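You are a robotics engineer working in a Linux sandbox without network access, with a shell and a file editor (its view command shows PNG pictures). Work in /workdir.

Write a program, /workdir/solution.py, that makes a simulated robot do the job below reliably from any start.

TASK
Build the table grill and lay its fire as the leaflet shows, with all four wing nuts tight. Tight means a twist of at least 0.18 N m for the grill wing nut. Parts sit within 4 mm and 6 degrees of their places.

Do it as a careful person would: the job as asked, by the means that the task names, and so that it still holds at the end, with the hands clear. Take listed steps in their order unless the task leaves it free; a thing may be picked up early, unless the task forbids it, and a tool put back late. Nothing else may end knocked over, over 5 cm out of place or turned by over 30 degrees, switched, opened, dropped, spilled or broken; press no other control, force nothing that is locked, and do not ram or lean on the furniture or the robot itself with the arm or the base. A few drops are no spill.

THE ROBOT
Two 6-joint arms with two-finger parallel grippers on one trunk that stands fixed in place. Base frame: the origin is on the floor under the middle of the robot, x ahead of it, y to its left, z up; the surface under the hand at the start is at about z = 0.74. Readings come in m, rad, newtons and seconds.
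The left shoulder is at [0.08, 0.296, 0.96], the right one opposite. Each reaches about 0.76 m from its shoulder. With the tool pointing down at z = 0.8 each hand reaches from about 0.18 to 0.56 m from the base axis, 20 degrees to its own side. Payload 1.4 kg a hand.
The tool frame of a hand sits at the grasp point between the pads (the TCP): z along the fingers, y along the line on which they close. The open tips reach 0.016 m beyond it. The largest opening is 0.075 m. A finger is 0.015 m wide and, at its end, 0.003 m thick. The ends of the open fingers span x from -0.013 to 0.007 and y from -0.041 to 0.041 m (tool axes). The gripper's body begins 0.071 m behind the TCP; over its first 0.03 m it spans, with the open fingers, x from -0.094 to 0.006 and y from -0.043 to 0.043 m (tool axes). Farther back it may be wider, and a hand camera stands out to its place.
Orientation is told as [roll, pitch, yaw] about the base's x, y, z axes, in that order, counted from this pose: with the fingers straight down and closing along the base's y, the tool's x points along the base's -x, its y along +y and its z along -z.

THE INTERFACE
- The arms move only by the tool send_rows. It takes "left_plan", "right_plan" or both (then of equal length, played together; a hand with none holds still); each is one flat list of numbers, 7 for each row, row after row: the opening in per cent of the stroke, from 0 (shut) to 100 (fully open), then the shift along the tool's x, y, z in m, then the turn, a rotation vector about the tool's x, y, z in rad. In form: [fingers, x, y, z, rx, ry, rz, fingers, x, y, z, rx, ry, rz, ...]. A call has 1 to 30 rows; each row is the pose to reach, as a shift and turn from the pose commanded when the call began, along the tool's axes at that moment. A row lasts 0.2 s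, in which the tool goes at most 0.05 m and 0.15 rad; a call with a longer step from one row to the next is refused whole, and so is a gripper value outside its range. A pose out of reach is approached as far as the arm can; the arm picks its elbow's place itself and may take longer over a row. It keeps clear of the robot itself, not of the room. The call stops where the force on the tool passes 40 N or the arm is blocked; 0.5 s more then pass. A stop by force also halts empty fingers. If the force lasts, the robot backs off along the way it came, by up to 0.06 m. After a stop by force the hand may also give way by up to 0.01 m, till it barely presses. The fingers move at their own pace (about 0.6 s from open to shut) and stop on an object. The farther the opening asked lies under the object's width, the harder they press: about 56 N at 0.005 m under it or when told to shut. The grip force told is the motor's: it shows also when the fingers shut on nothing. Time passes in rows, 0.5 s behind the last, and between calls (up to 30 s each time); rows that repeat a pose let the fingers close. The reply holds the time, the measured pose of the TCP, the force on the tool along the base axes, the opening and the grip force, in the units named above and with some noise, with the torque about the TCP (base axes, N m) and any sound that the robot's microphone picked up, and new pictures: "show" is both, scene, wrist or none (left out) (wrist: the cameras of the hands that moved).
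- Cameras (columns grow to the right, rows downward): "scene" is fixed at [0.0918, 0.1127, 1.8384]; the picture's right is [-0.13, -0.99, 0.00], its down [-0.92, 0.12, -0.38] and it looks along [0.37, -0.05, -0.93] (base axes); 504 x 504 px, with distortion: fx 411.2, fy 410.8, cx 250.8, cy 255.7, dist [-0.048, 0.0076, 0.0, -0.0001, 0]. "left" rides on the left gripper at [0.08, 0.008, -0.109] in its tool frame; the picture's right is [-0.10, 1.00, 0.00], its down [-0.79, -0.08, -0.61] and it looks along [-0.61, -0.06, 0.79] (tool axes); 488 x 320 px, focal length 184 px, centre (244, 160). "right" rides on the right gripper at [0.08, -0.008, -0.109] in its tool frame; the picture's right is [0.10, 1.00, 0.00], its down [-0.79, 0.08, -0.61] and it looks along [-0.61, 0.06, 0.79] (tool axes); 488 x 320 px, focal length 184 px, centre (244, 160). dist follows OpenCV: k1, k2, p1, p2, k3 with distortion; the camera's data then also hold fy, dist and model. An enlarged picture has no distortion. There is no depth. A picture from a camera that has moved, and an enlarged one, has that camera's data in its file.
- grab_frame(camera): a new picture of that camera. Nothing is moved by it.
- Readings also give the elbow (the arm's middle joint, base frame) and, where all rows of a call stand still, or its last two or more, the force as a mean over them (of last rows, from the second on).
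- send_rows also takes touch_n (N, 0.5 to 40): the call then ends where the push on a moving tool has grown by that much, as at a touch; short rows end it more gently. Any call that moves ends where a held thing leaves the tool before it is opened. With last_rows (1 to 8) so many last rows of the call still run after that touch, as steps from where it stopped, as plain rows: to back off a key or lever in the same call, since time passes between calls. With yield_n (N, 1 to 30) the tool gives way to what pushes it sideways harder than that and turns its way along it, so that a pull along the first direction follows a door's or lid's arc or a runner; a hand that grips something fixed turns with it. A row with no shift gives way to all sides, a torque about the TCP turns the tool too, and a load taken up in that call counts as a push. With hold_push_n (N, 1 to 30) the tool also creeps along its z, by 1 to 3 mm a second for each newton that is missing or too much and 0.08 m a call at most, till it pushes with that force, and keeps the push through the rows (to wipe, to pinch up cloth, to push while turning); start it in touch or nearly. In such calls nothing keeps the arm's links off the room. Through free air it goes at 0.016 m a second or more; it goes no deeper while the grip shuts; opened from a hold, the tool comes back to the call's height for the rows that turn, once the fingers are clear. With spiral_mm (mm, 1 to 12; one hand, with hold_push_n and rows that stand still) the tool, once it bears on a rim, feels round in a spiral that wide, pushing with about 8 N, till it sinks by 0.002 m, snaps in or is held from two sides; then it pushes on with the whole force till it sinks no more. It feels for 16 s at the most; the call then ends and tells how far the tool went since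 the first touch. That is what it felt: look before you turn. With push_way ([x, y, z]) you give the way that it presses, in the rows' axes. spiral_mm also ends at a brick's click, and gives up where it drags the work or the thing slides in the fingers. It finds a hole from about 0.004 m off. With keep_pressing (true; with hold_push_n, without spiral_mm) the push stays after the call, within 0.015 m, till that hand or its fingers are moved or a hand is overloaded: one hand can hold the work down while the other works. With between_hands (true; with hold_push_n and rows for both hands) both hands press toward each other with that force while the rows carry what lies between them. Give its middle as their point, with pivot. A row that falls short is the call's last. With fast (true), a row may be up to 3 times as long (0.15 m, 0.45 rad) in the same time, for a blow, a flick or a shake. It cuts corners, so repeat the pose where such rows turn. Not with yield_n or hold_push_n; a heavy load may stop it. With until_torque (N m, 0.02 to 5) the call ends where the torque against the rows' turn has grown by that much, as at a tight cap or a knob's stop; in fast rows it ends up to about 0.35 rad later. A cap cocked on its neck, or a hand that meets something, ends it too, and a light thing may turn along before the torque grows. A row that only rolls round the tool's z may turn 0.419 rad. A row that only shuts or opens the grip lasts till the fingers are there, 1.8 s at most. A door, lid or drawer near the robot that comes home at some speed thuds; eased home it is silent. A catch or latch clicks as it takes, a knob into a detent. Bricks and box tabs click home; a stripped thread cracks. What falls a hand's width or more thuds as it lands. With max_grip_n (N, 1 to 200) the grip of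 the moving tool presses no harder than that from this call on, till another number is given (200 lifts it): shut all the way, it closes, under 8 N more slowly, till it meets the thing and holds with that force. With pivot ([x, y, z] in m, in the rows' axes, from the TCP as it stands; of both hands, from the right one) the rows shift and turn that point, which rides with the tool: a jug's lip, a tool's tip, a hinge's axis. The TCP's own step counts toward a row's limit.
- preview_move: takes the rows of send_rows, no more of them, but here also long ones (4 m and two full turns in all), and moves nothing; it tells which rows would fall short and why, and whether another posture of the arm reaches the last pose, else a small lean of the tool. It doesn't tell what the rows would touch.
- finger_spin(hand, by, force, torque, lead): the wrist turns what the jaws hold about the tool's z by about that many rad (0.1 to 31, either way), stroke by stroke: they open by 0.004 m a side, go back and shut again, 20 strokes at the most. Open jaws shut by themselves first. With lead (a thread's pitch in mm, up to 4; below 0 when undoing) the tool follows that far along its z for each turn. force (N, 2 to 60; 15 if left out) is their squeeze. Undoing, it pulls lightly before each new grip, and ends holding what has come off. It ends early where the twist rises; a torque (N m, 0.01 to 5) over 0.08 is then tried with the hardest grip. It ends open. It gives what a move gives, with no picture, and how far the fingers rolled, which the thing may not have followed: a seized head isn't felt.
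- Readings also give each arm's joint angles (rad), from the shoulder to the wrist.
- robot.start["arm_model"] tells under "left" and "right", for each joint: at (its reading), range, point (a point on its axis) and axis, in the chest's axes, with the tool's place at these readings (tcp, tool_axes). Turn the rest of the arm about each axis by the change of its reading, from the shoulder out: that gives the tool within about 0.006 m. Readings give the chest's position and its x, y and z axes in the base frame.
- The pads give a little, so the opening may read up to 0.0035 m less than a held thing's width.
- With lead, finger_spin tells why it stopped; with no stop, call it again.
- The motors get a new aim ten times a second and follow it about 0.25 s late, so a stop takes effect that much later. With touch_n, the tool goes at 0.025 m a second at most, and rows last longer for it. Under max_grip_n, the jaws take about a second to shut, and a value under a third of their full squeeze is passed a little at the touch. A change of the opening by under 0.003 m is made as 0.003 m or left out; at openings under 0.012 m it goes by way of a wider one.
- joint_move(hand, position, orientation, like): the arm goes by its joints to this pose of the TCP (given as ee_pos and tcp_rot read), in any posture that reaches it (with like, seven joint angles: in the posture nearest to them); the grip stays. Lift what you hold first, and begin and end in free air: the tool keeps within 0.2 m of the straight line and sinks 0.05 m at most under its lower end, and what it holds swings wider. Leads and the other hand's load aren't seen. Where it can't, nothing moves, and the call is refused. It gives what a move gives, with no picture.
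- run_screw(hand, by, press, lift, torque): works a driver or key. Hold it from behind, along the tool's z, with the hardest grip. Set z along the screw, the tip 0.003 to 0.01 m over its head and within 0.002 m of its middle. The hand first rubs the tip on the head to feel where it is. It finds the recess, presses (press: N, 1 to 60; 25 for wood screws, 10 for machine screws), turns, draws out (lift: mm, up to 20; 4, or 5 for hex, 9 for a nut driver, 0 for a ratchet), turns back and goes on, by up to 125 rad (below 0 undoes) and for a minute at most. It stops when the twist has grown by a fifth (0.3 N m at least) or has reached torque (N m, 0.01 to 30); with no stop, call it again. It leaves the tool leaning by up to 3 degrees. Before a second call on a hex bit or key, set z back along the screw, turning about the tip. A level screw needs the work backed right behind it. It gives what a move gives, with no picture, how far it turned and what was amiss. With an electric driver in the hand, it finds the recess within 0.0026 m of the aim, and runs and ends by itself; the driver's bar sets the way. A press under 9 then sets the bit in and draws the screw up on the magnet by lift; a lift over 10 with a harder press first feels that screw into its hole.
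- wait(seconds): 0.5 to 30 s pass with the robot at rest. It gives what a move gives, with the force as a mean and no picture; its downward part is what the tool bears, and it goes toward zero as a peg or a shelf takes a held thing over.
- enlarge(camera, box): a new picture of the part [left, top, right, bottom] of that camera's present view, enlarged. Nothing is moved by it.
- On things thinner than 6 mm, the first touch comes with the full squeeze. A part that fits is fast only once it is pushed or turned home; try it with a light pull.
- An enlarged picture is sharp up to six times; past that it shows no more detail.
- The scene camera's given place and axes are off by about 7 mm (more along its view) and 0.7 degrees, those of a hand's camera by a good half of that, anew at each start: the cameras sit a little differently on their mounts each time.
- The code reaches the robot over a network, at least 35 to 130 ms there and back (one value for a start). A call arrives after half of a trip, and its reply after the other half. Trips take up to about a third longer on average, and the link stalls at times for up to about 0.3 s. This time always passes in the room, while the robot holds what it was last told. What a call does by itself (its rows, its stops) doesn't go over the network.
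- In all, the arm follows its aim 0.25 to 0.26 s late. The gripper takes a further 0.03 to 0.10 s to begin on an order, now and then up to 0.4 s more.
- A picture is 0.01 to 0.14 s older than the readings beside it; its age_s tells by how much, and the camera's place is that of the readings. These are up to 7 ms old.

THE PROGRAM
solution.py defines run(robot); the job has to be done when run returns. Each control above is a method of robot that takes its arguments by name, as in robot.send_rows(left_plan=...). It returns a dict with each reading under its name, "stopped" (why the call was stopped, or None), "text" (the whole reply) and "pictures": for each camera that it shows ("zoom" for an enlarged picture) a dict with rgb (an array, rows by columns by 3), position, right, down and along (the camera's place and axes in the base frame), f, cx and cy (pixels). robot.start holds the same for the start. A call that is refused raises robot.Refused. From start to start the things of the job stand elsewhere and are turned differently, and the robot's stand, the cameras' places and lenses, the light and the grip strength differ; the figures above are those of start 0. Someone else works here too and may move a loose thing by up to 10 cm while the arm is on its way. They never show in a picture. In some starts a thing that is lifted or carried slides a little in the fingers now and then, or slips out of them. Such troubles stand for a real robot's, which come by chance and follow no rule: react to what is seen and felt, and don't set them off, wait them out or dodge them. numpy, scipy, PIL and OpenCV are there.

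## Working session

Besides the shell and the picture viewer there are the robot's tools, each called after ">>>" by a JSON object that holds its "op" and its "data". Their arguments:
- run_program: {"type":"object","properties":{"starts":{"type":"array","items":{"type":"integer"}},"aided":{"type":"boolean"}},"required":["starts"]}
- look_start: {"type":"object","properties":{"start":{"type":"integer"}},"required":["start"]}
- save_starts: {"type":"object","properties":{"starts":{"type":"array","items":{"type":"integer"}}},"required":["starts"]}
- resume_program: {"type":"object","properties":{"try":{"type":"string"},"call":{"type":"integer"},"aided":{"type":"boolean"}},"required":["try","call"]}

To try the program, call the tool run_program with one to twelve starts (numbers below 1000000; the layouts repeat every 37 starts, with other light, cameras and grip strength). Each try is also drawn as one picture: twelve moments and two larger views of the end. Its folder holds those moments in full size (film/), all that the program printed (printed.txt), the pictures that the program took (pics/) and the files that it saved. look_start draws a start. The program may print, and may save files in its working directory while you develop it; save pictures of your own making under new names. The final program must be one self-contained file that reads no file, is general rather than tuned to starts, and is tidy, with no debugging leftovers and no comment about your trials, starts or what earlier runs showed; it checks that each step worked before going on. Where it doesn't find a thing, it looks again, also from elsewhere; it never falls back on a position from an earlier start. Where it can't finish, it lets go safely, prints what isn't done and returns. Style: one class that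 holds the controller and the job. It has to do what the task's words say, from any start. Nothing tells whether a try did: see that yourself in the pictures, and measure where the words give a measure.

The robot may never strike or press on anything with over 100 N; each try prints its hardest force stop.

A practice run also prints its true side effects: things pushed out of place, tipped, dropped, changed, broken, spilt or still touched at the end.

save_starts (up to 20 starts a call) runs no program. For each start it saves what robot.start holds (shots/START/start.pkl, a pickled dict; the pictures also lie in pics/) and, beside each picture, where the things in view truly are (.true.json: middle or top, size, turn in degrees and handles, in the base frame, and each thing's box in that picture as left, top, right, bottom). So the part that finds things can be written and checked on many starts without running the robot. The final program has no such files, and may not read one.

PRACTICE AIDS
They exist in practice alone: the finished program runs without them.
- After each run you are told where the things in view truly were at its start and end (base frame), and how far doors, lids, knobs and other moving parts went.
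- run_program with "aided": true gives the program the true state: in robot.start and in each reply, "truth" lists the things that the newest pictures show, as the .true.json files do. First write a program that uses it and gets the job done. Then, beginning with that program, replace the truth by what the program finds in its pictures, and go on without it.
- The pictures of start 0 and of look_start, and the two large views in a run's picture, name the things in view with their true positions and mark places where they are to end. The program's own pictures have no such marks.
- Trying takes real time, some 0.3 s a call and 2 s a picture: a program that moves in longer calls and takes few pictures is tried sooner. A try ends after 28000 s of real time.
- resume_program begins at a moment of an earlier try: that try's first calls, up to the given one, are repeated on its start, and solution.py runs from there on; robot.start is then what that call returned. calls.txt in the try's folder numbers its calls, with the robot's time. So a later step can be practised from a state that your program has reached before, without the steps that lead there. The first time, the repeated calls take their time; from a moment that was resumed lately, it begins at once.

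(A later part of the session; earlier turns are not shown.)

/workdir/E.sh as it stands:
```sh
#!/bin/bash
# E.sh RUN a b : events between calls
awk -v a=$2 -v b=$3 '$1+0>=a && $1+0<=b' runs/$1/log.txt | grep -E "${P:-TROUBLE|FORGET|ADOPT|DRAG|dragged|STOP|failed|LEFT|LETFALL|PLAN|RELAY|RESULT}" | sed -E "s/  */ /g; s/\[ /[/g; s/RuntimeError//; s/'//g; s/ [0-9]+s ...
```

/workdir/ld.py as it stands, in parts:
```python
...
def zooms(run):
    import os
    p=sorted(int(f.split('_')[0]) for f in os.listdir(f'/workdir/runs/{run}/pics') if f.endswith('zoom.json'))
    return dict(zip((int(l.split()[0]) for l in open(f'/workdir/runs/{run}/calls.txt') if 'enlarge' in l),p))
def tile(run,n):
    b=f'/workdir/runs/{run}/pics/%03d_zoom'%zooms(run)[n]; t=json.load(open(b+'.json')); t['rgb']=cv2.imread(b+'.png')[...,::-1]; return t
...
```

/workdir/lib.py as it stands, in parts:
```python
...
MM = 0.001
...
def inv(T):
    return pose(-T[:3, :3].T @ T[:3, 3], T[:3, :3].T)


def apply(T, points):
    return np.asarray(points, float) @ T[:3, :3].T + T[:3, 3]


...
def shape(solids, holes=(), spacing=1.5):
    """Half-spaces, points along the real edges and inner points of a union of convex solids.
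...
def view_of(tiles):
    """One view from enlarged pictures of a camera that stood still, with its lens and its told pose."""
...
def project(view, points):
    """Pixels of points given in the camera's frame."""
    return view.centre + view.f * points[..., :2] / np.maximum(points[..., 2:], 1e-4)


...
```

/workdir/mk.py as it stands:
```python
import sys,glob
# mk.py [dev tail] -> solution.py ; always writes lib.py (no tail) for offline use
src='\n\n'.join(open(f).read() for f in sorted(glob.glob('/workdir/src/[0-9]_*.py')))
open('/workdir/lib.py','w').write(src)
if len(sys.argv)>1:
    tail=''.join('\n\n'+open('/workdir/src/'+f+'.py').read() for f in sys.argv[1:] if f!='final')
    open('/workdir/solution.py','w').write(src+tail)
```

```bash
cd /workdir && for s in 43 53; do echo "== $s"; N=45 W=150 ./E.sh 061_start$s 150 9999; done
```

```text
== 43
258 set_in failed (the pan does not go in)
419 set_in failed (the pan does not go in)
508 RESULT [-1.1 0.1 -0.2 -1.7 -0.7 2.3] 
508 PLAN handle 24 left cost 0.6 seat table pad [0. 0. 9.] tilt -0 L 0.00 from [405 228]
528 RELAY to [320 -60 740] -120 up 1.00
536 PLAN leg 19 left cost 3.6 seat table pad [0. 0. 44] tilt 30 L 0.00 from [626 232]
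553 RELAY to [340 -120 740] -120 up 1.00
560 PLAN leg 19 right cost 1.8 seat [100 55] pad [0. 0. 44] tilt -22 L 0.00 from [341 -122]
633 RESULT [-0.4 0.1 -0.1 -1.9 -2.9 2.6] 
633 PLAN leg 20 left cost 3.8 seat table pad [0. 0. 44] tilt 30 L 0.00 from [626 189]
651 RELAY to [320 40 740] 180 up 1.00
658 PLAN leg 20 left cost 0.6 seat [-100 55] pad [0. 0. 44] tilt -15 L 0.00 from [323 36]
709 RESULT [0.1 0. -0.1 1.1 1.8 -7.4] 
709 PLAN leg 21 left cost 5.9 seat table pad [0. 0. 44] tilt 37 L 0.00 from [625 145]
733 RELAY to [320 40 740] 180 up 1.00
734 FORGET leg 21 [622 143 836]
734 TROUBLE leg (the leg slipped out of the fingers) [set_down, set_down, travel, drive, send, send, call]
743 ADOPT leg [593 134 748] up 0.00 
743 PLAN leg 22 left cost 6.2 seat table pad [0. 0. 44] tilt 37 L 0.00 from [626 101]
764 RELAY to [320 40 740] 180 up 1.00
771 PLAN leg 22 right cost 0.0 seat [100 -55] pad [0. 0. 44] tilt 0 L 0.00 from [321 36]
817 RESULT [0. -0. -0.5 -6.5 -0.5 3. ] 
817 DRAG leg 40 left [592 133] by [-3.8 9.2] at [10 -13 71] lean 34 p 2
834 ADOPT leg [592 130 748] up 0.00 
838 ADOPT leg [593 131 748] up 0.00 
838 dragged [(array([0.5, -3.9]), 52)]
838 TROUBLE leg (the leg does not follow the fingers) [drag, drag]
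840 DRAG leg 50 left [593 129] by [-3.8 9.2] at [11 -14 69] lean 40 p 2
857 ADOPT leg [598 72 748] up 0.00 
863 ADOPT leg [590 128 748] up -0.00 
863 dragged [(array([-3.7, -1.4]), -57)]
863 TROUBLE leg (the leg does not follow the fingers) [drag, drag]
865 FORGET leg 60 [589 127 748]
865 TROUBLE leg (no grip brings the leg to its place) [give_up_on]
873 ADOPT leg [592 130 748] up 0.00 
877 ADOPT leg [592 129 748] up -0.00 
877 DRAG leg 70 left [592 128] by [-7.1 7.1] at [9.2 -14 68] lean 29 p 2
896 ADOPT leg [592 130 748] up 0.00 
900 ADOPT leg [592 132 749] up 0.00 
900 dragged [(array([-1.8, 4.3]), -15)]
900 TROUBLE leg (the leg does not follow the fingers) [drag, drag]
902 DRAG leg 80 left [591 133] by [-3.8 9.2] at [11 -12 72] lean 34 p 1
920 ADOPT leg [591 131 748] up -0.00 
924 ADOPT leg [592 132 749] up 0.00 
924 dragged [(array([0.4, 0.2]), 12)]
== 53
249 RESULT [0.3 0.1 -0. 1.7 -1.6 -2.3] 
249 PLAN leg 20 left cost 1.8 seat [100 -55] pad [0. 0. 44] tilt 23 L 0.00 from [590 188]
294 RESULT [0.1 0.2 -0.4 2.3 1.5 -5.9] 
294 PLAN leg 21 left cost 2.3 seat table pad [0. 0. 44] tilt 23 L 0.00 from [591 144]
310 RELAY to [340 -20 740] -90 up 1.00
317 PLAN leg 21 left cost 0.0 seat [-100 55] pad [0. 0. 44] tilt 0 L 0.00 from [342 -25]
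348 RESULT [0. 0.2 -0.1 2.6 -0.3 -1.3] 
348 PLAN leg 22 left cost 3.6 seat table pad [0. 0. 44] tilt 30 L 0.00 from [592 100]
365 RELAY to [340 -20 740] -90 up 1.00
372 PLAN leg 22 left cost 0.0 seat [-100 -55] pad [0. 0. 44] tilt 0 L 0.00 from [339 -19]
414 RESULT [0.2 -0.2 -0.3 1.9 -4.4 -6.1] 
418 PLAN bowl 12 left cost 5.0 seat table pad [40 48 28] tilt 23 L 0.00 from [641 447]
442 TROUBLE bowl (the fingers missed the bowl) [take, take, grasp]
450 ADOPT nut [416 304 740] up 1.00 
456 ADOPT nut [417 305 740] up 1.00 
460 PLAN bowl 12 left cost 5.8 seat table pad [0. 48 28] tilt 30 L 0.09 from [642 447]
486 RELAY to [560 400 740] 120 up 1.00
502 PLAN bowl 12 left cost 1.5 seat [0. 0.] pad [0. 48 28] tilt 15 L 0.00 from [561 398]
526 FORGET bowl 12 [563 393 884]
526 set_in failed (the bowl slipped out of the fingers)
526 TROUBLE bowl (the bowl slipped out of the fingers) [mount, set_in, set_in, travel, drive, send, send, call]
563 FORGET nut 31 [473 299 740]
779 ADOPT bowl [513 337 738] up 1.00 
783 PLAN bowl 37 left cost 0.1 seat [0. 0.] pad [0. -48 28] tilt 0 L 0.00 from [512 337]
789 FORGET bowl 37 [512 337 740]
789 TROUBLE bowl (the bowl is not where it was) [mount, take, take, approach]
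1132 TROUBLE bowl (the bowl is not found) []
1141 ADOPT nut [463 294 740] up 1.00 
1145 ADOPT nut [463 295 740] up 1.00 
1389 ADOPT bowl [513 337 738] up 1.00 
1395 PLAN bowl 40 left cost 1.8 seat [0. 0.] pad [-40 -48 28] tilt -7 L 0.00 from [512 337]
1399 FORGET bowl 40 [512 337 740]
1399 TROUBLE bowl (the bowl is not where it was) [mount, take, take, approach]
1730 TROUBLE bowl (the bowl is not found) []
1971 ADOPT bowl [515 337 738] up 1.00 
1975 PLAN bowl 41 left cost 0.0 seat table pad [0. 48 28] tilt 0 L 0.00 from [514 337]
1991 FORGET bowl 41 [514 337 740]
1991 TROUBLE bowl (the bowl is not where it was) [take, take, approach]
```

```bash
cd /workdir && for s in 54 45 38; do echo "== $s"; n=$(grep "DONE rack" runs/061_start$s/log.txt | head -1 | cut -d' ' -f1); N=32 W=170 ./E.sh 061_start$s $n 9999; done
```

```text
== 54
1689 RESULT [-1.4 -1.6 -0.5 1.6 0.6 2.3] 
1689 PLAN shield 33 left cost 12 seat [-0. -52] pad [0. 0. 75] tilt -22 L 0.27 from [634 96]
1719 FORGET shield 33 [674 84 801]
1719 TROUBLE shield (the shield slipped out of the fingers) [mount, take, take, draw_up, move, move, drive, send, send, call]
1880 TROUBLE shield ValueError(max() iterable argument is empty) [plan_turn]
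1882 TROUBLE shield ValueError(max() iterable argument is empty) [plan_turn]
1884 TROUBLE shield ValueError(max() iterable argument is empty) [plan_turn]
1886 TROUBLE shield ValueError(max() iterable argument is empty) [plan_turn]
1888 TROUBLE shield ValueError(max() iterable argument is empty) [plan_turn]
1890 TROUBLE shield ValueError(max() iterable argument is empty) [plan_turn]
1892 TROUBLE shield ValueError(max() iterable argument is empty) [plan_turn]
== 45
2435 RESULT [1.3 0.7 0.2 1.3 4.7 1.5] 
2435 PLAN shield 17 right cost 20 seat [-0. -52] pad [12 0. 75] tilt 45 L 0.27 from [630 -52]
2464 FORGET shield 17 [638 -29 870]
2464 set_in failed (the shield slipped out of the fingers)
2464 TROUBLE shield (the shield slipped out of the fingers) [mount, set_in, set_in, travel, drive, send, send, call]
2774 PLAN shield 84 right cost 24 seat [-0. -52] pad [0. 0. 75] tilt 53 L 0.27 from [631 -52]
2778 FORGET shield 84 [631 -52 743]
2778 TROUBLE shield (the shield is not where it was) [mount, take, take, approach]
3063 TROUBLE shield (the shield is not found) []
3349 TROUBLE shield (the shield is not found) []
== 38
1536 RESULT [0.5 0.7 -0. 1.3 -2.1 -3.6] 
1536 PLAN shield 15 left cost 1.4 seat [-0. -52] pad [0. 0. 62] tilt -15 L 0.00 from [529 48]
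1585 set_in failed (the shield does not go home)
1630 set_in failed (the shield does not go home)
1669 set_in failed (the shield does not go home)
1707 set_in failed (the shield does not go home)
1739 set_in failed (the left arm cannot reach its aim)
1740 set_in failed (the left arm cannot reach its aim)
1741 set_in failed (the left arm cannot reach its aim)
1742 set_in failed (the left arm cannot reach its aim)
1743 set_in failed (the left arm cannot reach its aim)
1744 set_in failed (the left arm cannot reach its aim)
1744 TROUBLE shield (the left arm cannot reach its aim) [mount, set_in, set_in, travel]
1745 RELAY to [340 -80 740] -150 up 1.00
1754 PLAN shield 15 left cost 0.0 seat [-0. -52] pad [0. 0. 62] tilt 0 L 0.00 from [337 -82]
1758 FORGET shield 15 [337 -82 740]
1758 TROUBLE shield (the shield is not where it was) [mount, take, take, approach]
1798 PLAN shield 40 left cost 4.7 seat [-0. -52] pad [0. 0. 62] tilt -14 L 0.00 from [528 48]
1803 FORGET shield 40 [524 47 744]
1803 TROUBLE shield (the shield is not where it was) [mount, take, take, approach]
2089 TROUBLE shield (the shield is not found) []
2375 TROUBLE shield (the shield is not found) []
2661 TROUBLE shield (the shield is not found) []
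2947 TROUBLE shield (the shield is not found) []
```

```bash
cd /workdir && echo "== 64"; n=$(grep "DONE log" runs/061_start64/log.txt | head -1 | cut -d' ' -f1); N=60 W=150 ./E.sh 061_start64 $n 9999; ls runs/061_start54/film; cat crop.py
```

```text
== 64
1492 RESULT [0.6 0.3 0.6 -1.3 2.8 -0.6] 
1492 PLAN lighter 33 right cost 0.5 seat [26 0.] pad [0. 0. 24] tilt 7 L 0.00 from [292 -487]
1533 RESULT [0. -1.4 0.6 0.4 1.1 -2.1] 
1533 DRAG lighter 32 right [655 -107] by [11 -27] at [-6.7 16 31] lean 23 p 3
1549 ADOPT lighter [658 -110 741] up 1.00 
1549 dragged [(array([4.3, -2.2]), -0)]
1549 DRAG lighter 35 right [660 -110] by [11 -27] at [-10 15 31] lean 23 p 3
1567 ADOPT lighter [664 -112 739] up 1.00 
1567 dragged [(array([3.9, -2.6]), -0)]
1567 TROUBLE lighter (the lighter does not follow the fingers) [drag, drag]
1569 DRAG lighter 36 right [663 -112] by [-0. -20] at [2.9 18 33] lean 34 p 2
1588 ADOPT lighter [667 -138 749] up 0.00 
1588 dragged [(array([3.9, -25]), 5)]
1588 DRAG lighter 37 right [667 -138] by [7.1 7.1] at [-7.3 10 40] lean 34 p 1
1591 FORGET lighter 37 [667 -138 748]
1591 dragged []
1591 TROUBLE lighter (the lighter is not where it was) [drag, drag, approach]
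1599 ADOPT lighter [658 -138 748] up 0.00 
1599 DRAG lighter 38 right [658 -138] by [14 -14] at [-5.6 10 -11] lean 29 p 2
1602 FORGET lighter 38 [658 -138 748]
1602 dragged []
1602 TROUBLE lighter (the lighter is not where it was) [drag, drag, approach]
1623 ADOPT lighter [659 -139 748] up 0.00 
1623 DRAG lighter 39 right [659 -139] by [7.7 -18] at [2.2 10 15] lean 23 p 6
1755 dragged []
1906 ADOPT lighter [621 -150 748] up 0.00 
1906 DRAG lighter 40 right [621 -150] by [19 -46] at [2.2 9.8 14] lean 17 p 6
1953 ADOPT lighter [617 -155 748] up -0.00 
1953 dragged [(array([-4. , -4.6]), -13)]
1953 DRAG lighter 41 right [617 -155] by [14 -14] at [3.9 11 12] lean 23 p 6
1956 FORGET lighter 41 [617 -155 748]
1956 dragged []
1956 TROUBLE lighter (the lighter is not where it was) [drag, drag, approach]
2001 FORGET shield stand 16 [586 -111 740]
2231 ADOPT lighter [612 -151 748] up 0.00 
2231 PLAN lighter 42 right cost 6.0 seat table pad [-0.6 2.3 25] tilt 37 L 0.00 from [611 -151]
2255 TROUBLE lighter (the right hand does not get into place) [take, take, grasp, close_in]
2256 STOP out of reach
2283 FORGET lighter 42 [607 -151 748]
2510 ADOPT lighter [606 -181 749] up 0.00 
2510 PLAN lighter 43 right cost 4.3 seat table pad [-0. 2.8 22] tilt 22 L 0.00 from [608 -177]
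2513 FORGET lighter 43 [608 -177 748]
2513 TROUBLE lighter (the lighter is not where it was) [take, take, approach]
2792 ADOPT lighter [611 -151 748] up 0.00 
2792 PLAN lighter 44 right cost 7.5 seat table pad [-0.7 2.5 25] tilt -30 L 0.00 from [611 -151]
2815 TROUBLE lighter (the right hand does not get into place) [take, take, grasp, close_in]
00_0s.png
01_68s.png
02_125s.png
03_202s.png
04_312s.png
05_479s.png
06_770s.png
07_950s.png
08_1182s.png
09_1453s.png
10_1791s.png
11_2113s.png
import cv2,sys,numpy as np
# crop.py out scale cols file:x0,y0,x1,y1 ...
out,sc,cols=sys.argv[1],float(sys.argv[2]),int(sys.argv[3]); ims=[]
for a in sys.argv[4:]:
    f,_,b=a.partition(':'); im=cv2.imread(f)
    if b: x0,y0,x1,y1=map(int,b.split(',')); im=im[y0:y1,x0:x1]
    ims.append(cv2.resize(im,None,fx=sc,fy=sc,interpolation=cv2.INTER_CUBIC))
H=max(i.shape[0] for i in ims); W=max(i.shape[1] for i in ims)
ims=[cv2.copyMakeBorder(i,0,H-i.shape[0]+2,0,W-i.shape[1]+2,0) for i in ims]
ims+=[ims[0]*0]*(-len(ims)%cols)
cv2.imwrite(out,np.vstack([np.hstack(ims[i:i+cols]) for i in range(0,len(ims),cols)]))
```

```bash
cd /workdir && python3 - <<'EOF'
import cv2
im=cv2.imread('runs/061_start54/film.png'); print(im.shape)
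print(cv2.imread('runs/061_start54/film/11_2113s.png').shape)
EOF
ls runs/061_start54; for s in 54 45 38 53 43 64; do ls runs/061_start$s/film | tail -1; done; awk '$1>=1689 && $1<=1720' runs/061_start54/log.txt | cut -c1-170 | sed -E 's/  */ /g'; awk '$1>=1703 && $1<=1720' runs/061_start54/calls.log | cut -c1-250
```

```text
(1000, 1280, 3)
(400, 640, 3)
calls.log
calls.txt
ck
film
film.png
log.txt
o
pics
printed.txt
solution.py
11_2113s.png
11_3421s.png
11_3128s.png
11_2104s.png
11_797s.png
11_3132s.png
1689 1880s see plate 10 0.61 3444 [-0.3 -0.4 -0. -1.2 -2.3 -0.5] m1.0
1689 1880s see rack 13 0.68 1578 [-0.6 -0. -0.6 1.6 0.6 -0.6] m0.7
1689 1880s sitting [('rack', 0.68, True)]
1689 1880s RESULT [-1.4 -1.6 -0.5 1.6 0.6 2.3] 
1689 1880s == CHECKPOINT piece rack real 2491 cpu 150
1689 1880s == CHECKPOINT DONE rack real 2491 cpu 150
1689 1880s PLAN shield 33 left cost 12.3 seat [ -0. -52.] pad [ 0. 0. 75.] tilt -22 yaws 90 84 23 23 lean 0.27 from [634.2 96.6]
1692 1890s anchor moved [-2.9 0.8 -5.4]
1694 1890s see shield stand 32 0.67 302 [ 0.1 -0. 0.6 -3.2 -0.8 0.4] m0.3
1694 1890s see shield 33 0.84 149 [-0.2 -0.2 -0.6 -1. 2.3 -0.4] m0.2
1697 1892s see shield stand 32 0.64 331 [-1.4 -0.5 1.5 2.6 2. -4.7] m1.7
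1697 1892s see shield 33 0.80 186 [-0.4 -0.7 0.6 -3.9 -0.7 -3. ] m0.7
1700 1894s see shield stand 32 0.70 298 [ 1.6 -0.9 -0.9 -0.4 -1.8 2.2] m1.2
1700 1894s see shield 33 0.78 207 [ 0. -0.1 -0.2 -1. -0.1 -0.5] m0.3
1701 1895s see nudge [ 0.5 -1.1 6.2] -> [-1. 0.6 -1.8] [ -0.2 -1.9 33.1 -30.4 9.5 0.8]
1702 1896s see nudge [-1. 0.6 -1.8] -> [-0.7 0.3 -1.1] [ 0.2 -0.8 0.2 -1.6 -1.7 0.4]
1703 1896s see nudge [-0.7 0.3 -1.1] -> [-0.1 0.2 -0.6] [ 0.6 -0.6 1.6 -1.1 -4. 20. ]
1705 1900s forced [ 1.9 -0. -0. ] z 828.6 off [ -0.4 1.9 -13.2] F [-6.0, 1.6, -7.6] w 6.8 40.4
1706 1901s forced [ 2.6 -0. 0.4] z 829.8 off [ -0.5 0.7 -12. ] F [10.7, -1.0, -8.5] w 6.2 37.9
1707 1902s forced [ 1.3 -0. 0.8] z 829.3 off [ -0.6 2. -12.5] F [-3.5, 1.5, -8.4] w 6.0 36.9
1708 1904s forced [ 1.7 -0. 1.2] z 829.1 off [ -0.8 0.5 -12.7] F [-4.5, 1.0, -6.6] w 6.0 36.7
1709 1905s forced [ 2.7 -0. 1.6] z 830.3 off [ 0.2 2.4 -11.5] F [11.0, -1.0, -7.8] w 6.0 37.2
1710 1907s forced [ 1.5 -0. 2. ] z 830.3 off [ -1. -0.5 -11.5] F [9.5, 0.4, -8.1] w 6.0 37.6
1711 1908s forced [ 1.5 -0. 2.4] z 830.5 off [ -0. 2.4 -11.3] F [7.6, -0.6, -7.1] w 6.4 18.6
1712 1909s forced [ 2.7 -0. 2.8] z 831.0 off [ -0.1 1.6 -10.8] F [-6.4, 1.5, -7.8] w 6.4 19.2
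1713 1910s forced [ 1.7 -0. 3.2] z 831.4 off [ -0.2 1.8 -10.4] F [0.2, 1.4, -7.2] w 6.4 18.6
1714 1912s forced [ 1.3 -0. 3.6] z 831.0 off [ -0.2 2.2 -10.8] F [-2.9, 1.1, -6.4] w 6.4 18.6
1715 1913s forced [ 2.6 -0. 4. ] z 833.2 off [ 0.1 2.3 -8.6] F [8.5, 0.7, -8.5] w 6.4 18.2
1716 1914s forced [ 1.9 -0. 4.4] z 832.1 off [-0.5 0.9 -9.7] F [-3.1, 1.2, -6.9] w 6.4 17.8
1717 1915s forced [ 1.2 -0. 4.8] z 832.9 off [ 0.1 3.5 -8.9] F [1.0, 0.1, -7.9] w 6.2 17.3
1718 1916s forced [ 2.5 -0. 5.2] z 839.5 off [ 0.7 1. -2.3] F [-5.2, 1.5, -6.9] w 6.4 15.6
1719 1918s FORGET shield 33 [674.7 84.4 801.2]
1719 1918s TROUBLE shield RuntimeError('the shield slipped out of the fingers') ['shift_on', 'mount', 'take', 'take', 'draw_up', 'move', 'move', 'drive', 'send', 'send', 
1703 1896.3 send_rows {'left_plan': 1} None [6.6, -0.9, -2.3] [0.13, 0.04, -0.02] 0.0232 0.1 ["left joints allow a turn about the tool's z of: [0.698, -0.175]"]
1704 1898.1 send_rows {'left_plan': 1, 'max_grip_n': 15} None [-3.3, 0.9, 0.9] [0.24, 0.0, -0.2] 0.0084 10.7 ["left joints allow a turn about the tool's z of: [0.698, -0.175]"]
1705 1899.7 send_rows {'left_plan': 4} None [-6.0, 1.6, -7.6] [-0.52, 0.54, -1.36] 0.0068 40.4 ["left joints allow a turn about the tool's z of: [0.698, -0.175]"]
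1706 1901.0 send_rows {'left_plan': 3} None [10.7, -1.0, -8.5] [-0.24, 0.58, -1.3] 0.0062 37.9 ["left joints allow a turn about the tool's z of: [0.698, -0.175]"]
1707 1902.3 send_rows {'left_plan': 4} None [-3.5, 1.5, -8.4] [-0.33, 0.57, -1.27] 0.006 36.9 ["left joints allow a turn about the tool's z of: [0.698, -0.175]"]
1708 1903.7 send_rows {'left_plan': 4} None [-4.5, 1.0, -6.6] [-0.02, 0.34, -1.07] 0.006 36.7 ["left joints allow a turn about the tool's z of: [0.698, -0.175]"]
1709 1905.1 send_rows {'left_plan': 4} None [11.0, -1.0, -7.8] [0.05, 0.38, -1.09] 0.006 37.2 ["left joints allow a turn about the tool's z of: [0.698, -0.175]"]
1710 1906.6 send_rows {'left_plan': 4} None [9.5, 0.4, -8.1] [0.0, 0.52, -1.15] 0.006 37.6 ["left joints allow a turn about the tool's z of: [0.698, -0.175]"]
1711 1908.0 send_rows {'left_plan': 4} None [7.6, -0.6, -7.1] [0.0, 0.07, -0.62] 0.0064 18.6 ["left joints allow a turn about the tool's z of: [0.698, -0.175]"]
1712 1909.1 send_rows {'left_plan': 3} None [-6.4, 1.5, -7.8] [-0.06, 0.12, -0.66] 0.0064 19.2 ["left joints allow a turn about the tool's z of: [0.698, -0.175]"]
1713 1910.3 send_rows {'left_plan': 3} None [0.2, 1.4, -7.2] [-0.04, 0.31, -0.69] 0.0064 18.6 ["left joints allow a turn about the tool's z of: [0.698, -0.175]"]
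1714 1911.6 send_rows {'left_plan': 3} None [-2.9, 1.1, -6.4] [0.14, 0.04, -0.63] 0.0064 18.6 ["left joints allow a turn about the tool's z of: [0.698, -0.175]"]
1715 1912.8 send_rows {'left_plan': 3} None [8.5, 0.7, -8.5] [-0.01, 0.31, -0.64] 0.0064 18.2 ["left joints allow a turn about the tool's z of: [0.698, -0.175]"]
1716 1913.9 send_rows {'left_plan': 3} None [-3.1, 1.2, -6.9] [0.15, 0.13, -0.58] 0.0064 17.8 ["left joints allow a turn about the tool's z of: [0.698, -0.175]"]
1717 1915.1 send_rows {'left_plan': 3} None [1.0, 0.1, -7.9] [0.04, 0.17, -0.54] 0.0062 17.3 ["left joints allow a turn about the tool's z of: [0.698, -0.175]"]
1718 1916.5 send_rows {'left_plan': 3} None [-5.2, 1.5, -6.9] [0.19, 0.01, -0.34] 0.0064 15.6 ["left joints allow a turn about the tool's z of: [0.698, -0.175]"]
1719 1918.2 send_rows {'left_plan': 3} stopped in row 3 (left hand): the held thing left the tool; the commanded pose is now the measured one [-1.6, -0.4, 0.1] [-0.01, 0.03, 0.01] 0.0 32.3 ["left joints allow a turn about the tool's z of: [0.698, -0.
1720 1919.0 joint_move {'hand': 'left'} None [2.2, -0.1, -0.2] [0.05, 0.04, 0.0] 0.0 32.4 []
```

```bash
cd /workdir && python3 crop.py /tmp/a.png 1 2 runs/061_start54/film.png:0,600,1280,1000 runs/061_start45/film.png:0,600,1280,1000 runs/061_start38/film.png:0,600,1280,1000 runs/061_start53/film.png:0,600,1280,1000 runs/061_start43/film.png:0,600,1280,1000 runs/061_start64/film.png:0,600,1280,1000; python3 -c "
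import cv2
im=cv2.imread('/tmp/a.png'); cv2.imwrite('/tmp/a.png',cv2.resize(im,None,fx=.75,fy=.75,interpolation=cv2.INTER_AREA))"
```

```text
(no output)
```

View /tmp/a.png

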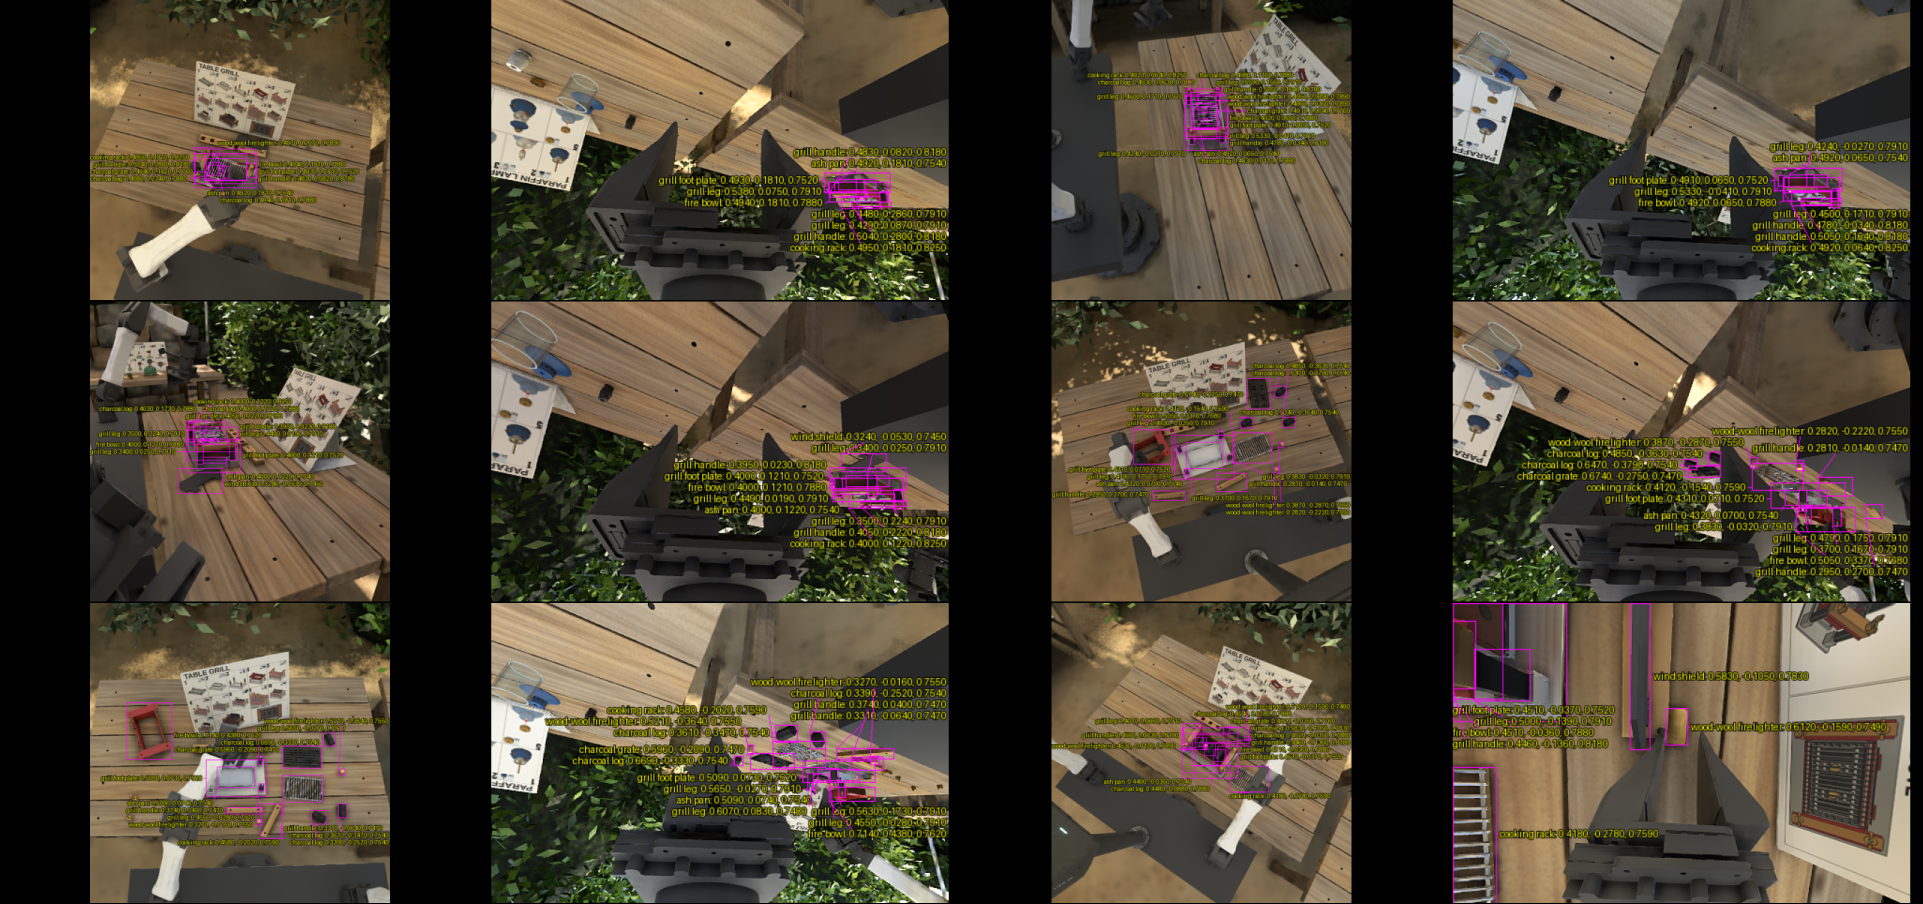

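```bash
cd /workdir && cat > sv.py <<'EOF'
# sv.py out run:n[:x,y,half] ... : the scene (or any) view ending at call n, cropped round a table point
from ld import *
ims=[]
for a in sys.argv[2:]:
    run,n,*b=a.split(':'); n=int(n); z=zooms(run)
    while n not in z: n+=1
    t=tile(run,n); 
    while n+1 in z and tile(run,n+1)['position']==t['position']: n+=1
    ts=[tile(run,n)]
    while n-1 in z and tile(run,n-1)['position']==t['position'] and len(ts)<12: n-=1; ts.insert(0,tile(run,n))
    v=lib.view_of(ts); im=(255*(np.clip(v.rgb,0,255)/255.)**.7).astype(np.uint8)[...,::-1]
    if b:
        x,y,h=map(float,b[0].split(',')); p=apply(inv(v.told),np.array([x,y,760])*MM); u=project(v,p[None])[0]; r=h*MM*v.f/p[2]
        im=cv2.getRectSubPix(np.ascontiguousarray(im),(int(2*r),int(2*r)),tuple(map(float,u)))
    s=480/im.shape[0]; ims.append(cv2.resize(im,(int(im.shape[1]*s),480),interpolation=cv2.INTER_CUBIC))
cv2.imwrite(sys.argv[1],np.hstack(ims))
EOF
for s in 54 45 43 53; do echo $s $(grep -n "scene" runs/061_start$s/calls.txt | awk -F'[: ]' '{print $2}' | awk 'NR==1||$1>p+1{printf $1" "}{p=$1}'); done; P=scan N=8 ./E.sh 061_start54 1719 1880; P=scan N=4 ./E.sh 061_start45 2464 2880;  awk '$1>=1720 && $1<=1880' runs/061_start54/log.txt | grep -E "shield" | cut -c1-120 | head -20
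```

```text
54
45
43
53
1722 scan [674 84]
1735 scan [674 84]
1741 scan [600 180]
1747 scan [600 -100]
1754 scan [420 180]
1761 scan [634 95]
1767 scan [632 266]
1773 scan [490 182]
2467 scan [638 -29]
2480 scan [638 -29]
2486 scan [600 -100]
2492 scan [600 180]
1728 1927s    see shield stand 32 0.67 179 [-0.3 -0.6 -0.8  0.2 -0.9 -0.1] m0.3
1728 1927s    see shield 37 0.36 171 [-0.3  0.2 -1.1 -9.4  4.3 -1.1] m1.8
1735 1932s    see shield 38 0.31 105 [ -3.    9.2  -0.2 -10.5  -0.3   9.5] m3.7
1741 1939s    see shield stand 32 0.62 178 [ 0.1 -1.3 -0.8 -0.9 -2.3 -1.2] m0.9
1741 1939s    see shield 39 0.26 177 [  0.4  -0.5   1.   11.8  -7.1 -31.8] m2.7
1747 1942s    see shield stand 32 0.60 120 [-0.3 -0.3 -0.  -0.2 -0.   1. ] m0.5
1747 1942s    see shield 40 0.38 103 [ 0.   0.6 -0.2 -5.   1.1  5.5] m1.0
1754 1953s    see shield stand 32 0.57 96 [ 2.1  0.7  0.7 -1.  -1.   2. ] m0.6
1754 1953s    see shield 41 0.34 47 [ 0.   0.3 -0.1 -0.3  0.2  0.7] m0.4
1761 1963s    see shield 42 0.57 149 [-0.   0.8 -0.2  3.9  0.1  0.7] m1.0
1767 1968s    see shield stand 32 0.61 157 [-0.2 -0.2 -0.2 -0.2 -0.3  1.3] m0.4
1767 1968s    see shield 43 0.40 153 [ 0.1  0.4 -0.   1.   0.5  1.6] m0.5
1773 1972s    see shield stand 32 0.59 150 [ 0.  -0.1 -0.3  0.1 -1.   0.1] m0.4
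1773 1972s    see shield 44 0.44 145 [ -0.2   1.   -0.5 -24.4  -3.2  -1.8] m2.9
1779 1978s    see shield stand 32 0.46 174 [-0.2  0.2 -0.3 -0.1 -0.4 -1.4] m0.8
1779 1978s    see shield 45 0.19 181 [ 0.2  0.6 -0.1 -0.7  0.1 -5. ] m0.8
1786 1988s    see shield 46 0.53 140 [-1.3  1.  -2.7  1.6  0.9 -3.4] m0.7
1793 1997s    see shield 47 0.55 124 [ 15.5  -9.3  -5.4 -44.7  23.3 -29.1] m3.2
1799 2004s    see shield 48 0.00 0 [0. 0. 0. 0. 0. 0.] m0.0
1806 2013s    see shield 49 0.00 0 [0. 0. 0. 0. 0. 0.] m0.0
```

```bash
cd /workdir && sed -n 1729,1736p runs/061_start54/calls.txt | cut -c1-100; timeout 200 python3 sv.py /tmp/a.png 061_start54:1732:600,120,200 061_start54:1726 061_start45:2477:600,0,220; timeout 200 python3 sv.py /tmp/b.png 061_start43:875 061_start53:788 061_start53:540:500,330,200; python3 crop.py /tmp/c.png 1 1 /tmp/a.png /tmp/b.png
```

```text
1729 1932.3 s send_rows
1730 1932.3 s enlarge
1731 1932.4 s enlarge
1732 1932.5 s enlarge
1733 1932.6 s enlarge
1734 1932.7 s enlarge
1735 1932.8 s enlarge
1736 1937.9 s send_rows
```

View /tmp/c.png

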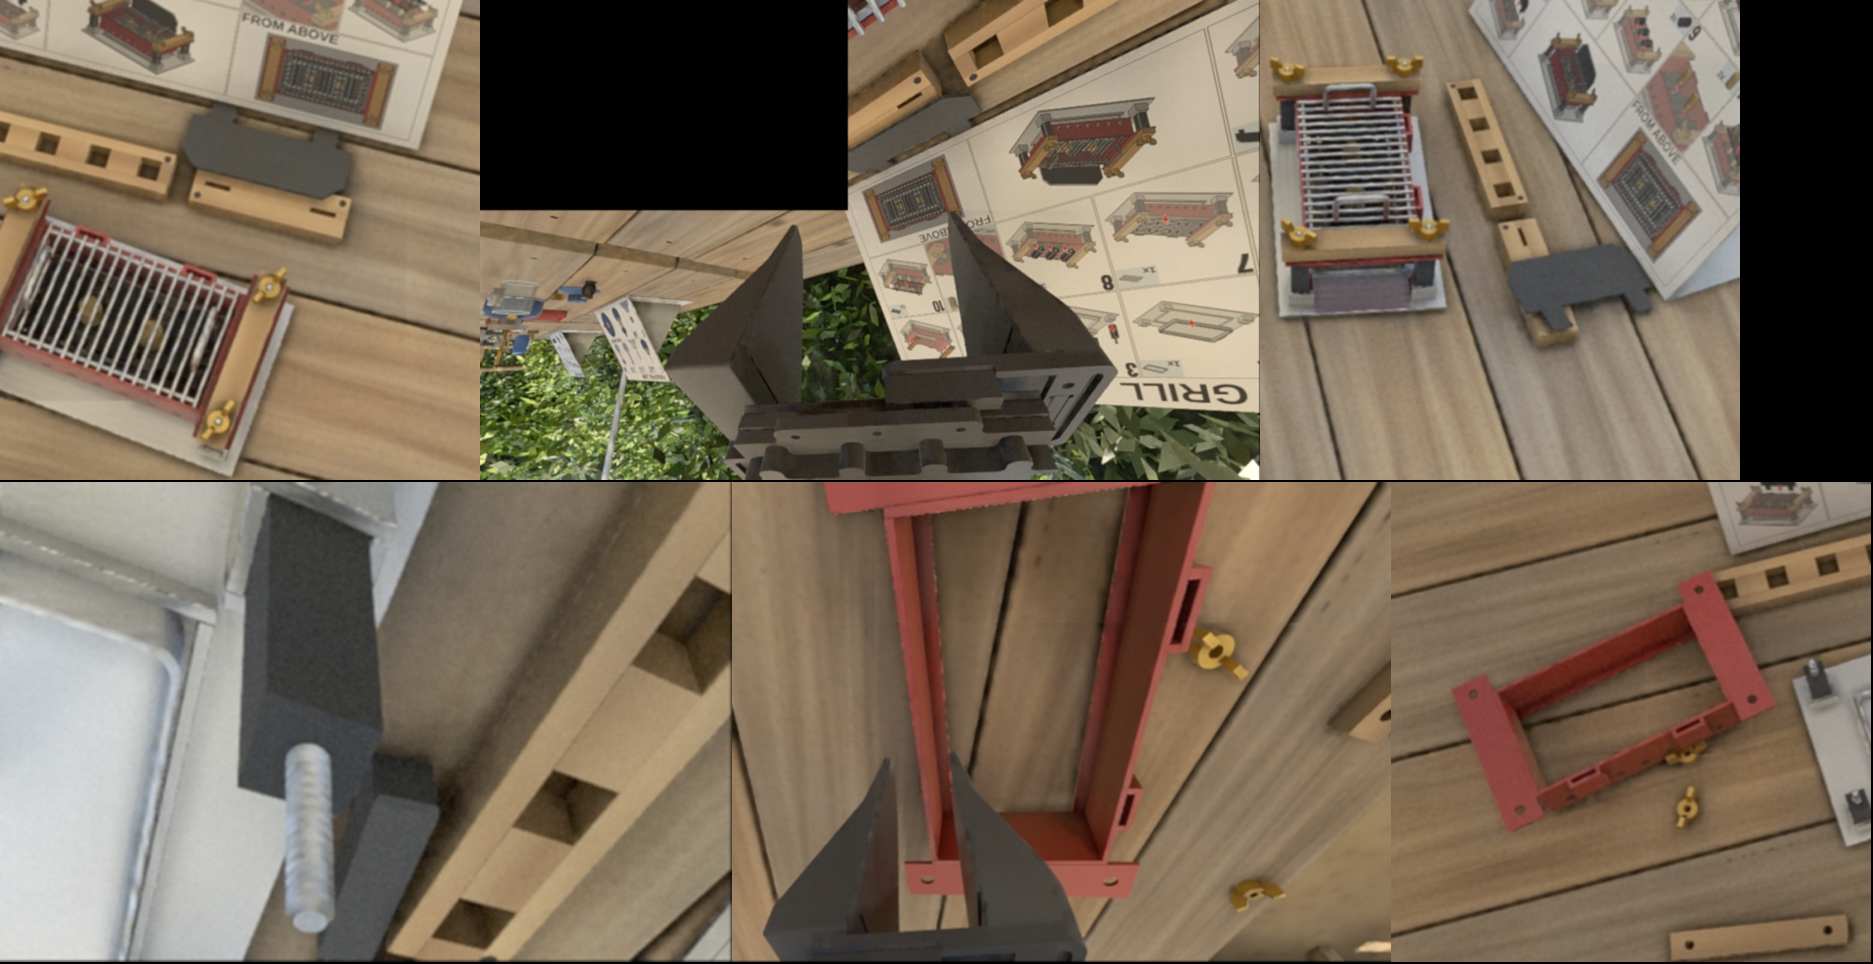

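```bash
cd /workdir && grep -h "slipped out" runs/0[456]*/printed.txt | sort | uniq -c; for r in runs/05[5-9]* runs/06*; do echo -n "${r#runs/}:"; grep -h "TROUBLE.*slipped" $r/log.txt | awk '{printf " %s@%s",$4,$2}'; grep -q "LEFT \[\]" $r/log.txt && echo -n " ok"; echo -n "; "; done; echo;  awk '$1>=1550 && $1<=1632' runs/061_start38/log.txt | grep -E "lower|held|failed|see shield 15" | cut -c1-150 | sed -E 's/  */ /g' | head -70
```

```text
      1   raise RuntimeError(f"the {part.kind} slipped out of the fingers")
      1 RuntimeError: the shield slipped out of the fingers
      4 Trouble: the bowl slipped out of the fingers
      4 Trouble: the handle slipped out of the fingers
      2 Trouble: the leg slipped out of the fingers
      8 Trouble: the log slipped out of the fingers
      5 Trouble: the pan slipped out of the fingers
      1 Trouble: the rack slipped out of the fingers
      2 Trouble: the shield slipped out of the fingers
055_start14:; 055_start17:; 055_start18:; 055_start5:; 055_start6:; 055_start7:; 055_start9:; 056_start14: ok; 056_start17:; 056_start18: ok; 056_start3: ok; 056_start4: handle@498s log@1538s log@1570s; 056_start5:; 056_start7: ok; 056_start9: handle@403s; 057_start0:; 058_start1:; 058_start11:; 058_start13:; 058_start19:; 058_start20: pan@124s; 058_start21: pan@102s leg@511s; 058_start5:; 058_start9: handle@524s; 059_start11: ok; 059_start12: ok; 059_start13: ok; 059_start15: log@1740s ok; 059_start17: ok; 059_start4: ok; 059_start5:; 059_start9: log@1387s ok; 060_start25: log@1243s ok; 060_start26: ok; 060_start27: log@1586s ok; 060_start28: ok; 060_start29: ok; 060_start30: ok; 060_start31: ok; 060_start32: ok; 060_start33: bowl@592s ok; 060_start34: ok; 060_start35: ok; 060_start36: ok; 061_start38:; 061_start42: pan@172s rack@1768s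 ok; 061_start43: pan@121s leg@546s; 061_start45: handle@680s log@1886s shield@2353s; 061_start53: pan@122s bowl@459s; 061_start54: shield@1918s; 061_start56: ok; 061_start57: ok; 061_start58: bowl@479s ok; 061_start59: log@1351s ok; 061_start61: ok; 061_start64:; 
1553 1598s see shield 15 0.70 141 [ -2.8 -0.2 9.2 -3.2 251.5 -2.7] m1.5
1553 1598s held [-0. 0.2 0.5 16.6 40. 11.3] w2.5
1557 1602s see shield 15 0.71 148 [ 0.6 0.1 14.8 0.4 148.2 -0.2] m1.6
1558 1602s see shield 15 0.67 152 [ 0.6 1. 2.6 21.6 -3.8 3. ] m0.9
1561 1604s see shield 15 0.56 99 [ 1.5 0.2 -4.3 -0.7 -89.5 -0.7] m0.7
1563 1604s see shield 15 0.60 147 [-0.6 0.3 -0.3 3.7 -1.6 0.8] m0.6
1568 1608s see shield 15 0.67 104 [ -1.1 0.4 -4.6 -1.1 -29.1 0.1] m1.3
1570 1608s see shield 15 0.59 149 [-0.1 -0.2 0.4 1. -2.3 0.3] m0.6
1576 1614s see shield 15 0.66 177 [ -5.2 5.9 12.1 115.7 -28.8 -0.6] m2.8
1577 1614s see shield 15 0.35 109 [-11.2 -0.3 0.4 -2.3 201.4 -6.5] m2.5
1577 1614s see shield 15 0.48 107 [ 0.1 -0.3 -1.2 -17.8 -43. 12.4] m0.7
1581 1614s see shield 15 0.39 166 [ 0.3 -0.1 -3.7 -1.3 -38.8 -0.5] m1.4
1581 1614s see shield 15 0.42 171 [ -0.8 0.3 -2.8 -9.9 -19.8 -10.8] m0.9
1581 1614s lower [ 0. 0. 11.] -> [ -3.5 1.1 13.6 22.6 137.7 5.9] F-0 
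1584 1620s see shield 15 0.65 165 [-8.4 0.6 4.7 -5.7 1.6 3.3] m1.1
1585 1620s see shield 15 0.78 81 [ 0.2 -1.4 0.5 -26.7 -3.8 3.5] m0.5
1585 1620s lower [-0. -0. -2.] -> [ 6.2 0.9 -2.7 28.3 -149.3 0.2] F-2 
1585 1620s set_in failed RuntimeError('the shield does not go home')
1590 1624s see shield 15 0.61 126 [ -9.7 0. 6. -0.2 -28.5 1.1] m1.1
1592 1624s see shield 15 0.66 159 [ 0.7 -0.1 -0.5 -2.4 -1.2 1.2] m0.6
1595 1627s see shield 15 0.62 127 [-10.1 -0. 6.6 -0.1 -48.2 0.4] m1.2
1597 1627s see shield 15 0.67 147 [ 0.3 -0. -0.8 -0.7 0.8 0.1] m0.9
1601 1630s see shield 15 0.64 121 [ -7.4 -0. 3. 0.6 -50.2 -0. ] m0.9
1603 1630s see shield 15 0.64 150 [ 0.5 -0.1 -0.5 -0.9 -0.4 -0.1] m0.7
1606 1632s see shield 15 0.58 115 [-14.2 0.2 16. 0.6 256.2 -2. ] m2.5
1607 1632s see shield 15 0.67 139 [ 0. 0.4 -0.3 0.9 -2.3 2.4] m0.8
1607 1632s lower [ 0. 0. 11.] -> [ 1.8 -0.9 21.6 -13.1 -7.5 -2.6] F4 
1610 1635s see shield 15 0.71 108 [ -0.3 -0.2 -2.4 -17.4 23.4 -5.2] m0.8
1612 1635s see shield 15 0.66 154 [-0.1 0. 0. -0.3 -2.1 2.5] m0.4
1617 1639s see shield 15 0.61 128 [ -8.5 0.2 0.5 -0. -75.9 -1.3] m1.1
1619 1639s see shield 15 0.62 154 [-0.1 -0.1 0.1 -3.2 -1.1 1.5] m0.5
1625 1644s see shield 15 0.55 171 [ 0.4 -0.2 3.5 -5.7 -35.3 -4.7] m0.4
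1626 1644s see shield 15 0.70 116 [-0.9 0.6 -1.1 11.9 7.4 -0.8] m0.4
1626 1644s lower [-1.1 0.6 12.6] -> [ 2.3 -1.8 14.2 7.1 -27.3 1. ] F2 
1629 1647s see shield 15 0.57 167 [ 1.2 1.8 3.7 17.4 7.9 2.6] m1.9
1630 1647s see shield 15 0.64 80 [ 0.2 -0.3 -0.5 -0.8 -4.5 -1.8] m0.6
1630 1647s lower [-0. -0. -2.] -> [-3.4 -6.6 0.5 10.4 21.9 -7.1] F3 
1630 1647s set_in failed RuntimeError('the shield does not go home')
```

```bash
cd /workdir && awk '$1>=1631 && $1<=1745' runs/061_start38/log.txt | grep -E "lower|held|failed" | cut -c1-150 | sed -E 's/  */ /g' | head -70; awk '$1>=1700 && $1<=1740' runs/061_start38/log.txt | grep -E "see shield 15" | cut -c1-150 | sed -E 's/  */ /g'; cat > ov.py <<'EOF'
import cv2,sys,numpy as np
run=sys.argv[1]; cols=int(sys.argv[2]); ims=[]
for n in sys.argv[3:]:
    im=cv2.imread('runs/%s/o/%04d.jpg'%(run,int(n))); s=min(1880/cols/im.shape[1],420/im.shape[0]); im=cv2.resize(im,None,fx=s,fy=s,interpolation=cv2.INTER_AREA)
    c=np.zeros((422,1880//cols+2,3),np.uint8); c[:im.shape[0],:im.shape[1]]=im; cv2.putText(c,n,(4,20),0,.6,(0,255,255),2); ims.append(c)
ims+=[ims[0]*0]*(-len(ims)%cols)
cv2.imwrite('/tmp/a.png',np.vstack([np.hstack(ims[i:i+cols]) for i in range(0,len(ims),cols)]))
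EOF
python3 ov.py 061_start38 4 1570 1576 1581 1585 1626 1629 1630 1707
```

```text
1669 1671s lower [ 0. 0. 11.] -> [ 0.6 0.9 -31.8 -9.9 83.2 65.3] F-1 
1669 1671s set_in failed RuntimeError('the shield does not go home')
1707 1695s lower [ 0. 0. 11.] -> [ -1. -2.4 -18.1 14.2 -16.5 71.6] F-0 
1707 1695s set_in failed RuntimeError('the shield does not go home')
1739 1721s set_in failed RuntimeError('the left arm cannot reach its aim')
1740 1722s set_in failed RuntimeError('the left arm cannot reach its aim')
1741 1724s set_in failed RuntimeError('the left arm cannot reach its aim')
1742 1725s set_in failed RuntimeError('the left arm cannot reach its aim')
1743 1726s set_in failed RuntimeError('the left arm cannot reach its aim')
1744 1728s set_in failed RuntimeError('the left arm cannot reach its aim')
1700 1688s see shield 15 0.19 258 [-0.4 0.3 -0.4 -0.7 -0.8 1.6] m0.7
1700 1688s see shield 15 0.29 219 [-0.1 -0. 2.2 45.3 73.3 29.9] m1.8
1706 1695s see shield 15 0.62 155 [-3.4 -0.3 -5.6 -3.2 11.3 2. ] m0.9
1707 1695s see shield 15 0.35 122 [-0.8 -0.1 1.1 -0.4 4.7 -1.5] m1.0
1707 1695s see shield 15 0.62 76 [ -0.7 -0.4 -0.3 1.3 -10.7 21.9] m0.5
1712 1700s see shield 15 0.62 190 [ 0.7 -0.4 -5.4 2.7 20.3 -3.2] m0.6
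1714 1700s see shield 15 0.32 177 [ 6.4 0.1 3.6 -0.2 -30.5 -0.5] m1.7
1714 1700s see shield 15 0.40 100 [ -4.6 1.3 -1.6 50.8 -45.1 -51.1] m1.9
1718 1700s see shield 15 0.26 254 [-5.4 -0.2 0.1 0.6 39. -1.4] m0.8
1718 1700s see shield 15 0.32 265 [ -4.9 -1.2 1.5 112.4 -1.4 45.1] m2.2
1722 1706s see shield 15 0.62 157 [ -7.7 0.5 -21.6 -1. -53.3 0.3] m2.4
1724 1706s see shield 15 0.34 152 [-8.8 -0.5 -2.8 0.5 62.2 -2.7] m2.1
1724 1706s see shield 15 0.59 79 [-2. -0.4 -0.8 11.1 -3.9 15.6] m0.6
1729 1712s see shield 15 0.59 110 [ 2.3 0. -4. -6.2 116.2 3.3] m0.9
1731 1712s see shield 15 0.25 165 [ 1.3 1.9 -0.8 17.6 -2.2 0.2] m1.6
1731 1712s see shield 15 0.42 114 [ 0.2 0.8 -0.1 -55.7 6.8 -38.1] m1.2
1735 1712s see shield 15 0.11 223 [ 0.2 -0.6 -0.1 -8.3 -0.3 -2. ] m0.5
1735 1712s see shield 15 0.80 147 [ 0.9 -0. 0.2 -0.8 32.7 3. ] m0.6
```

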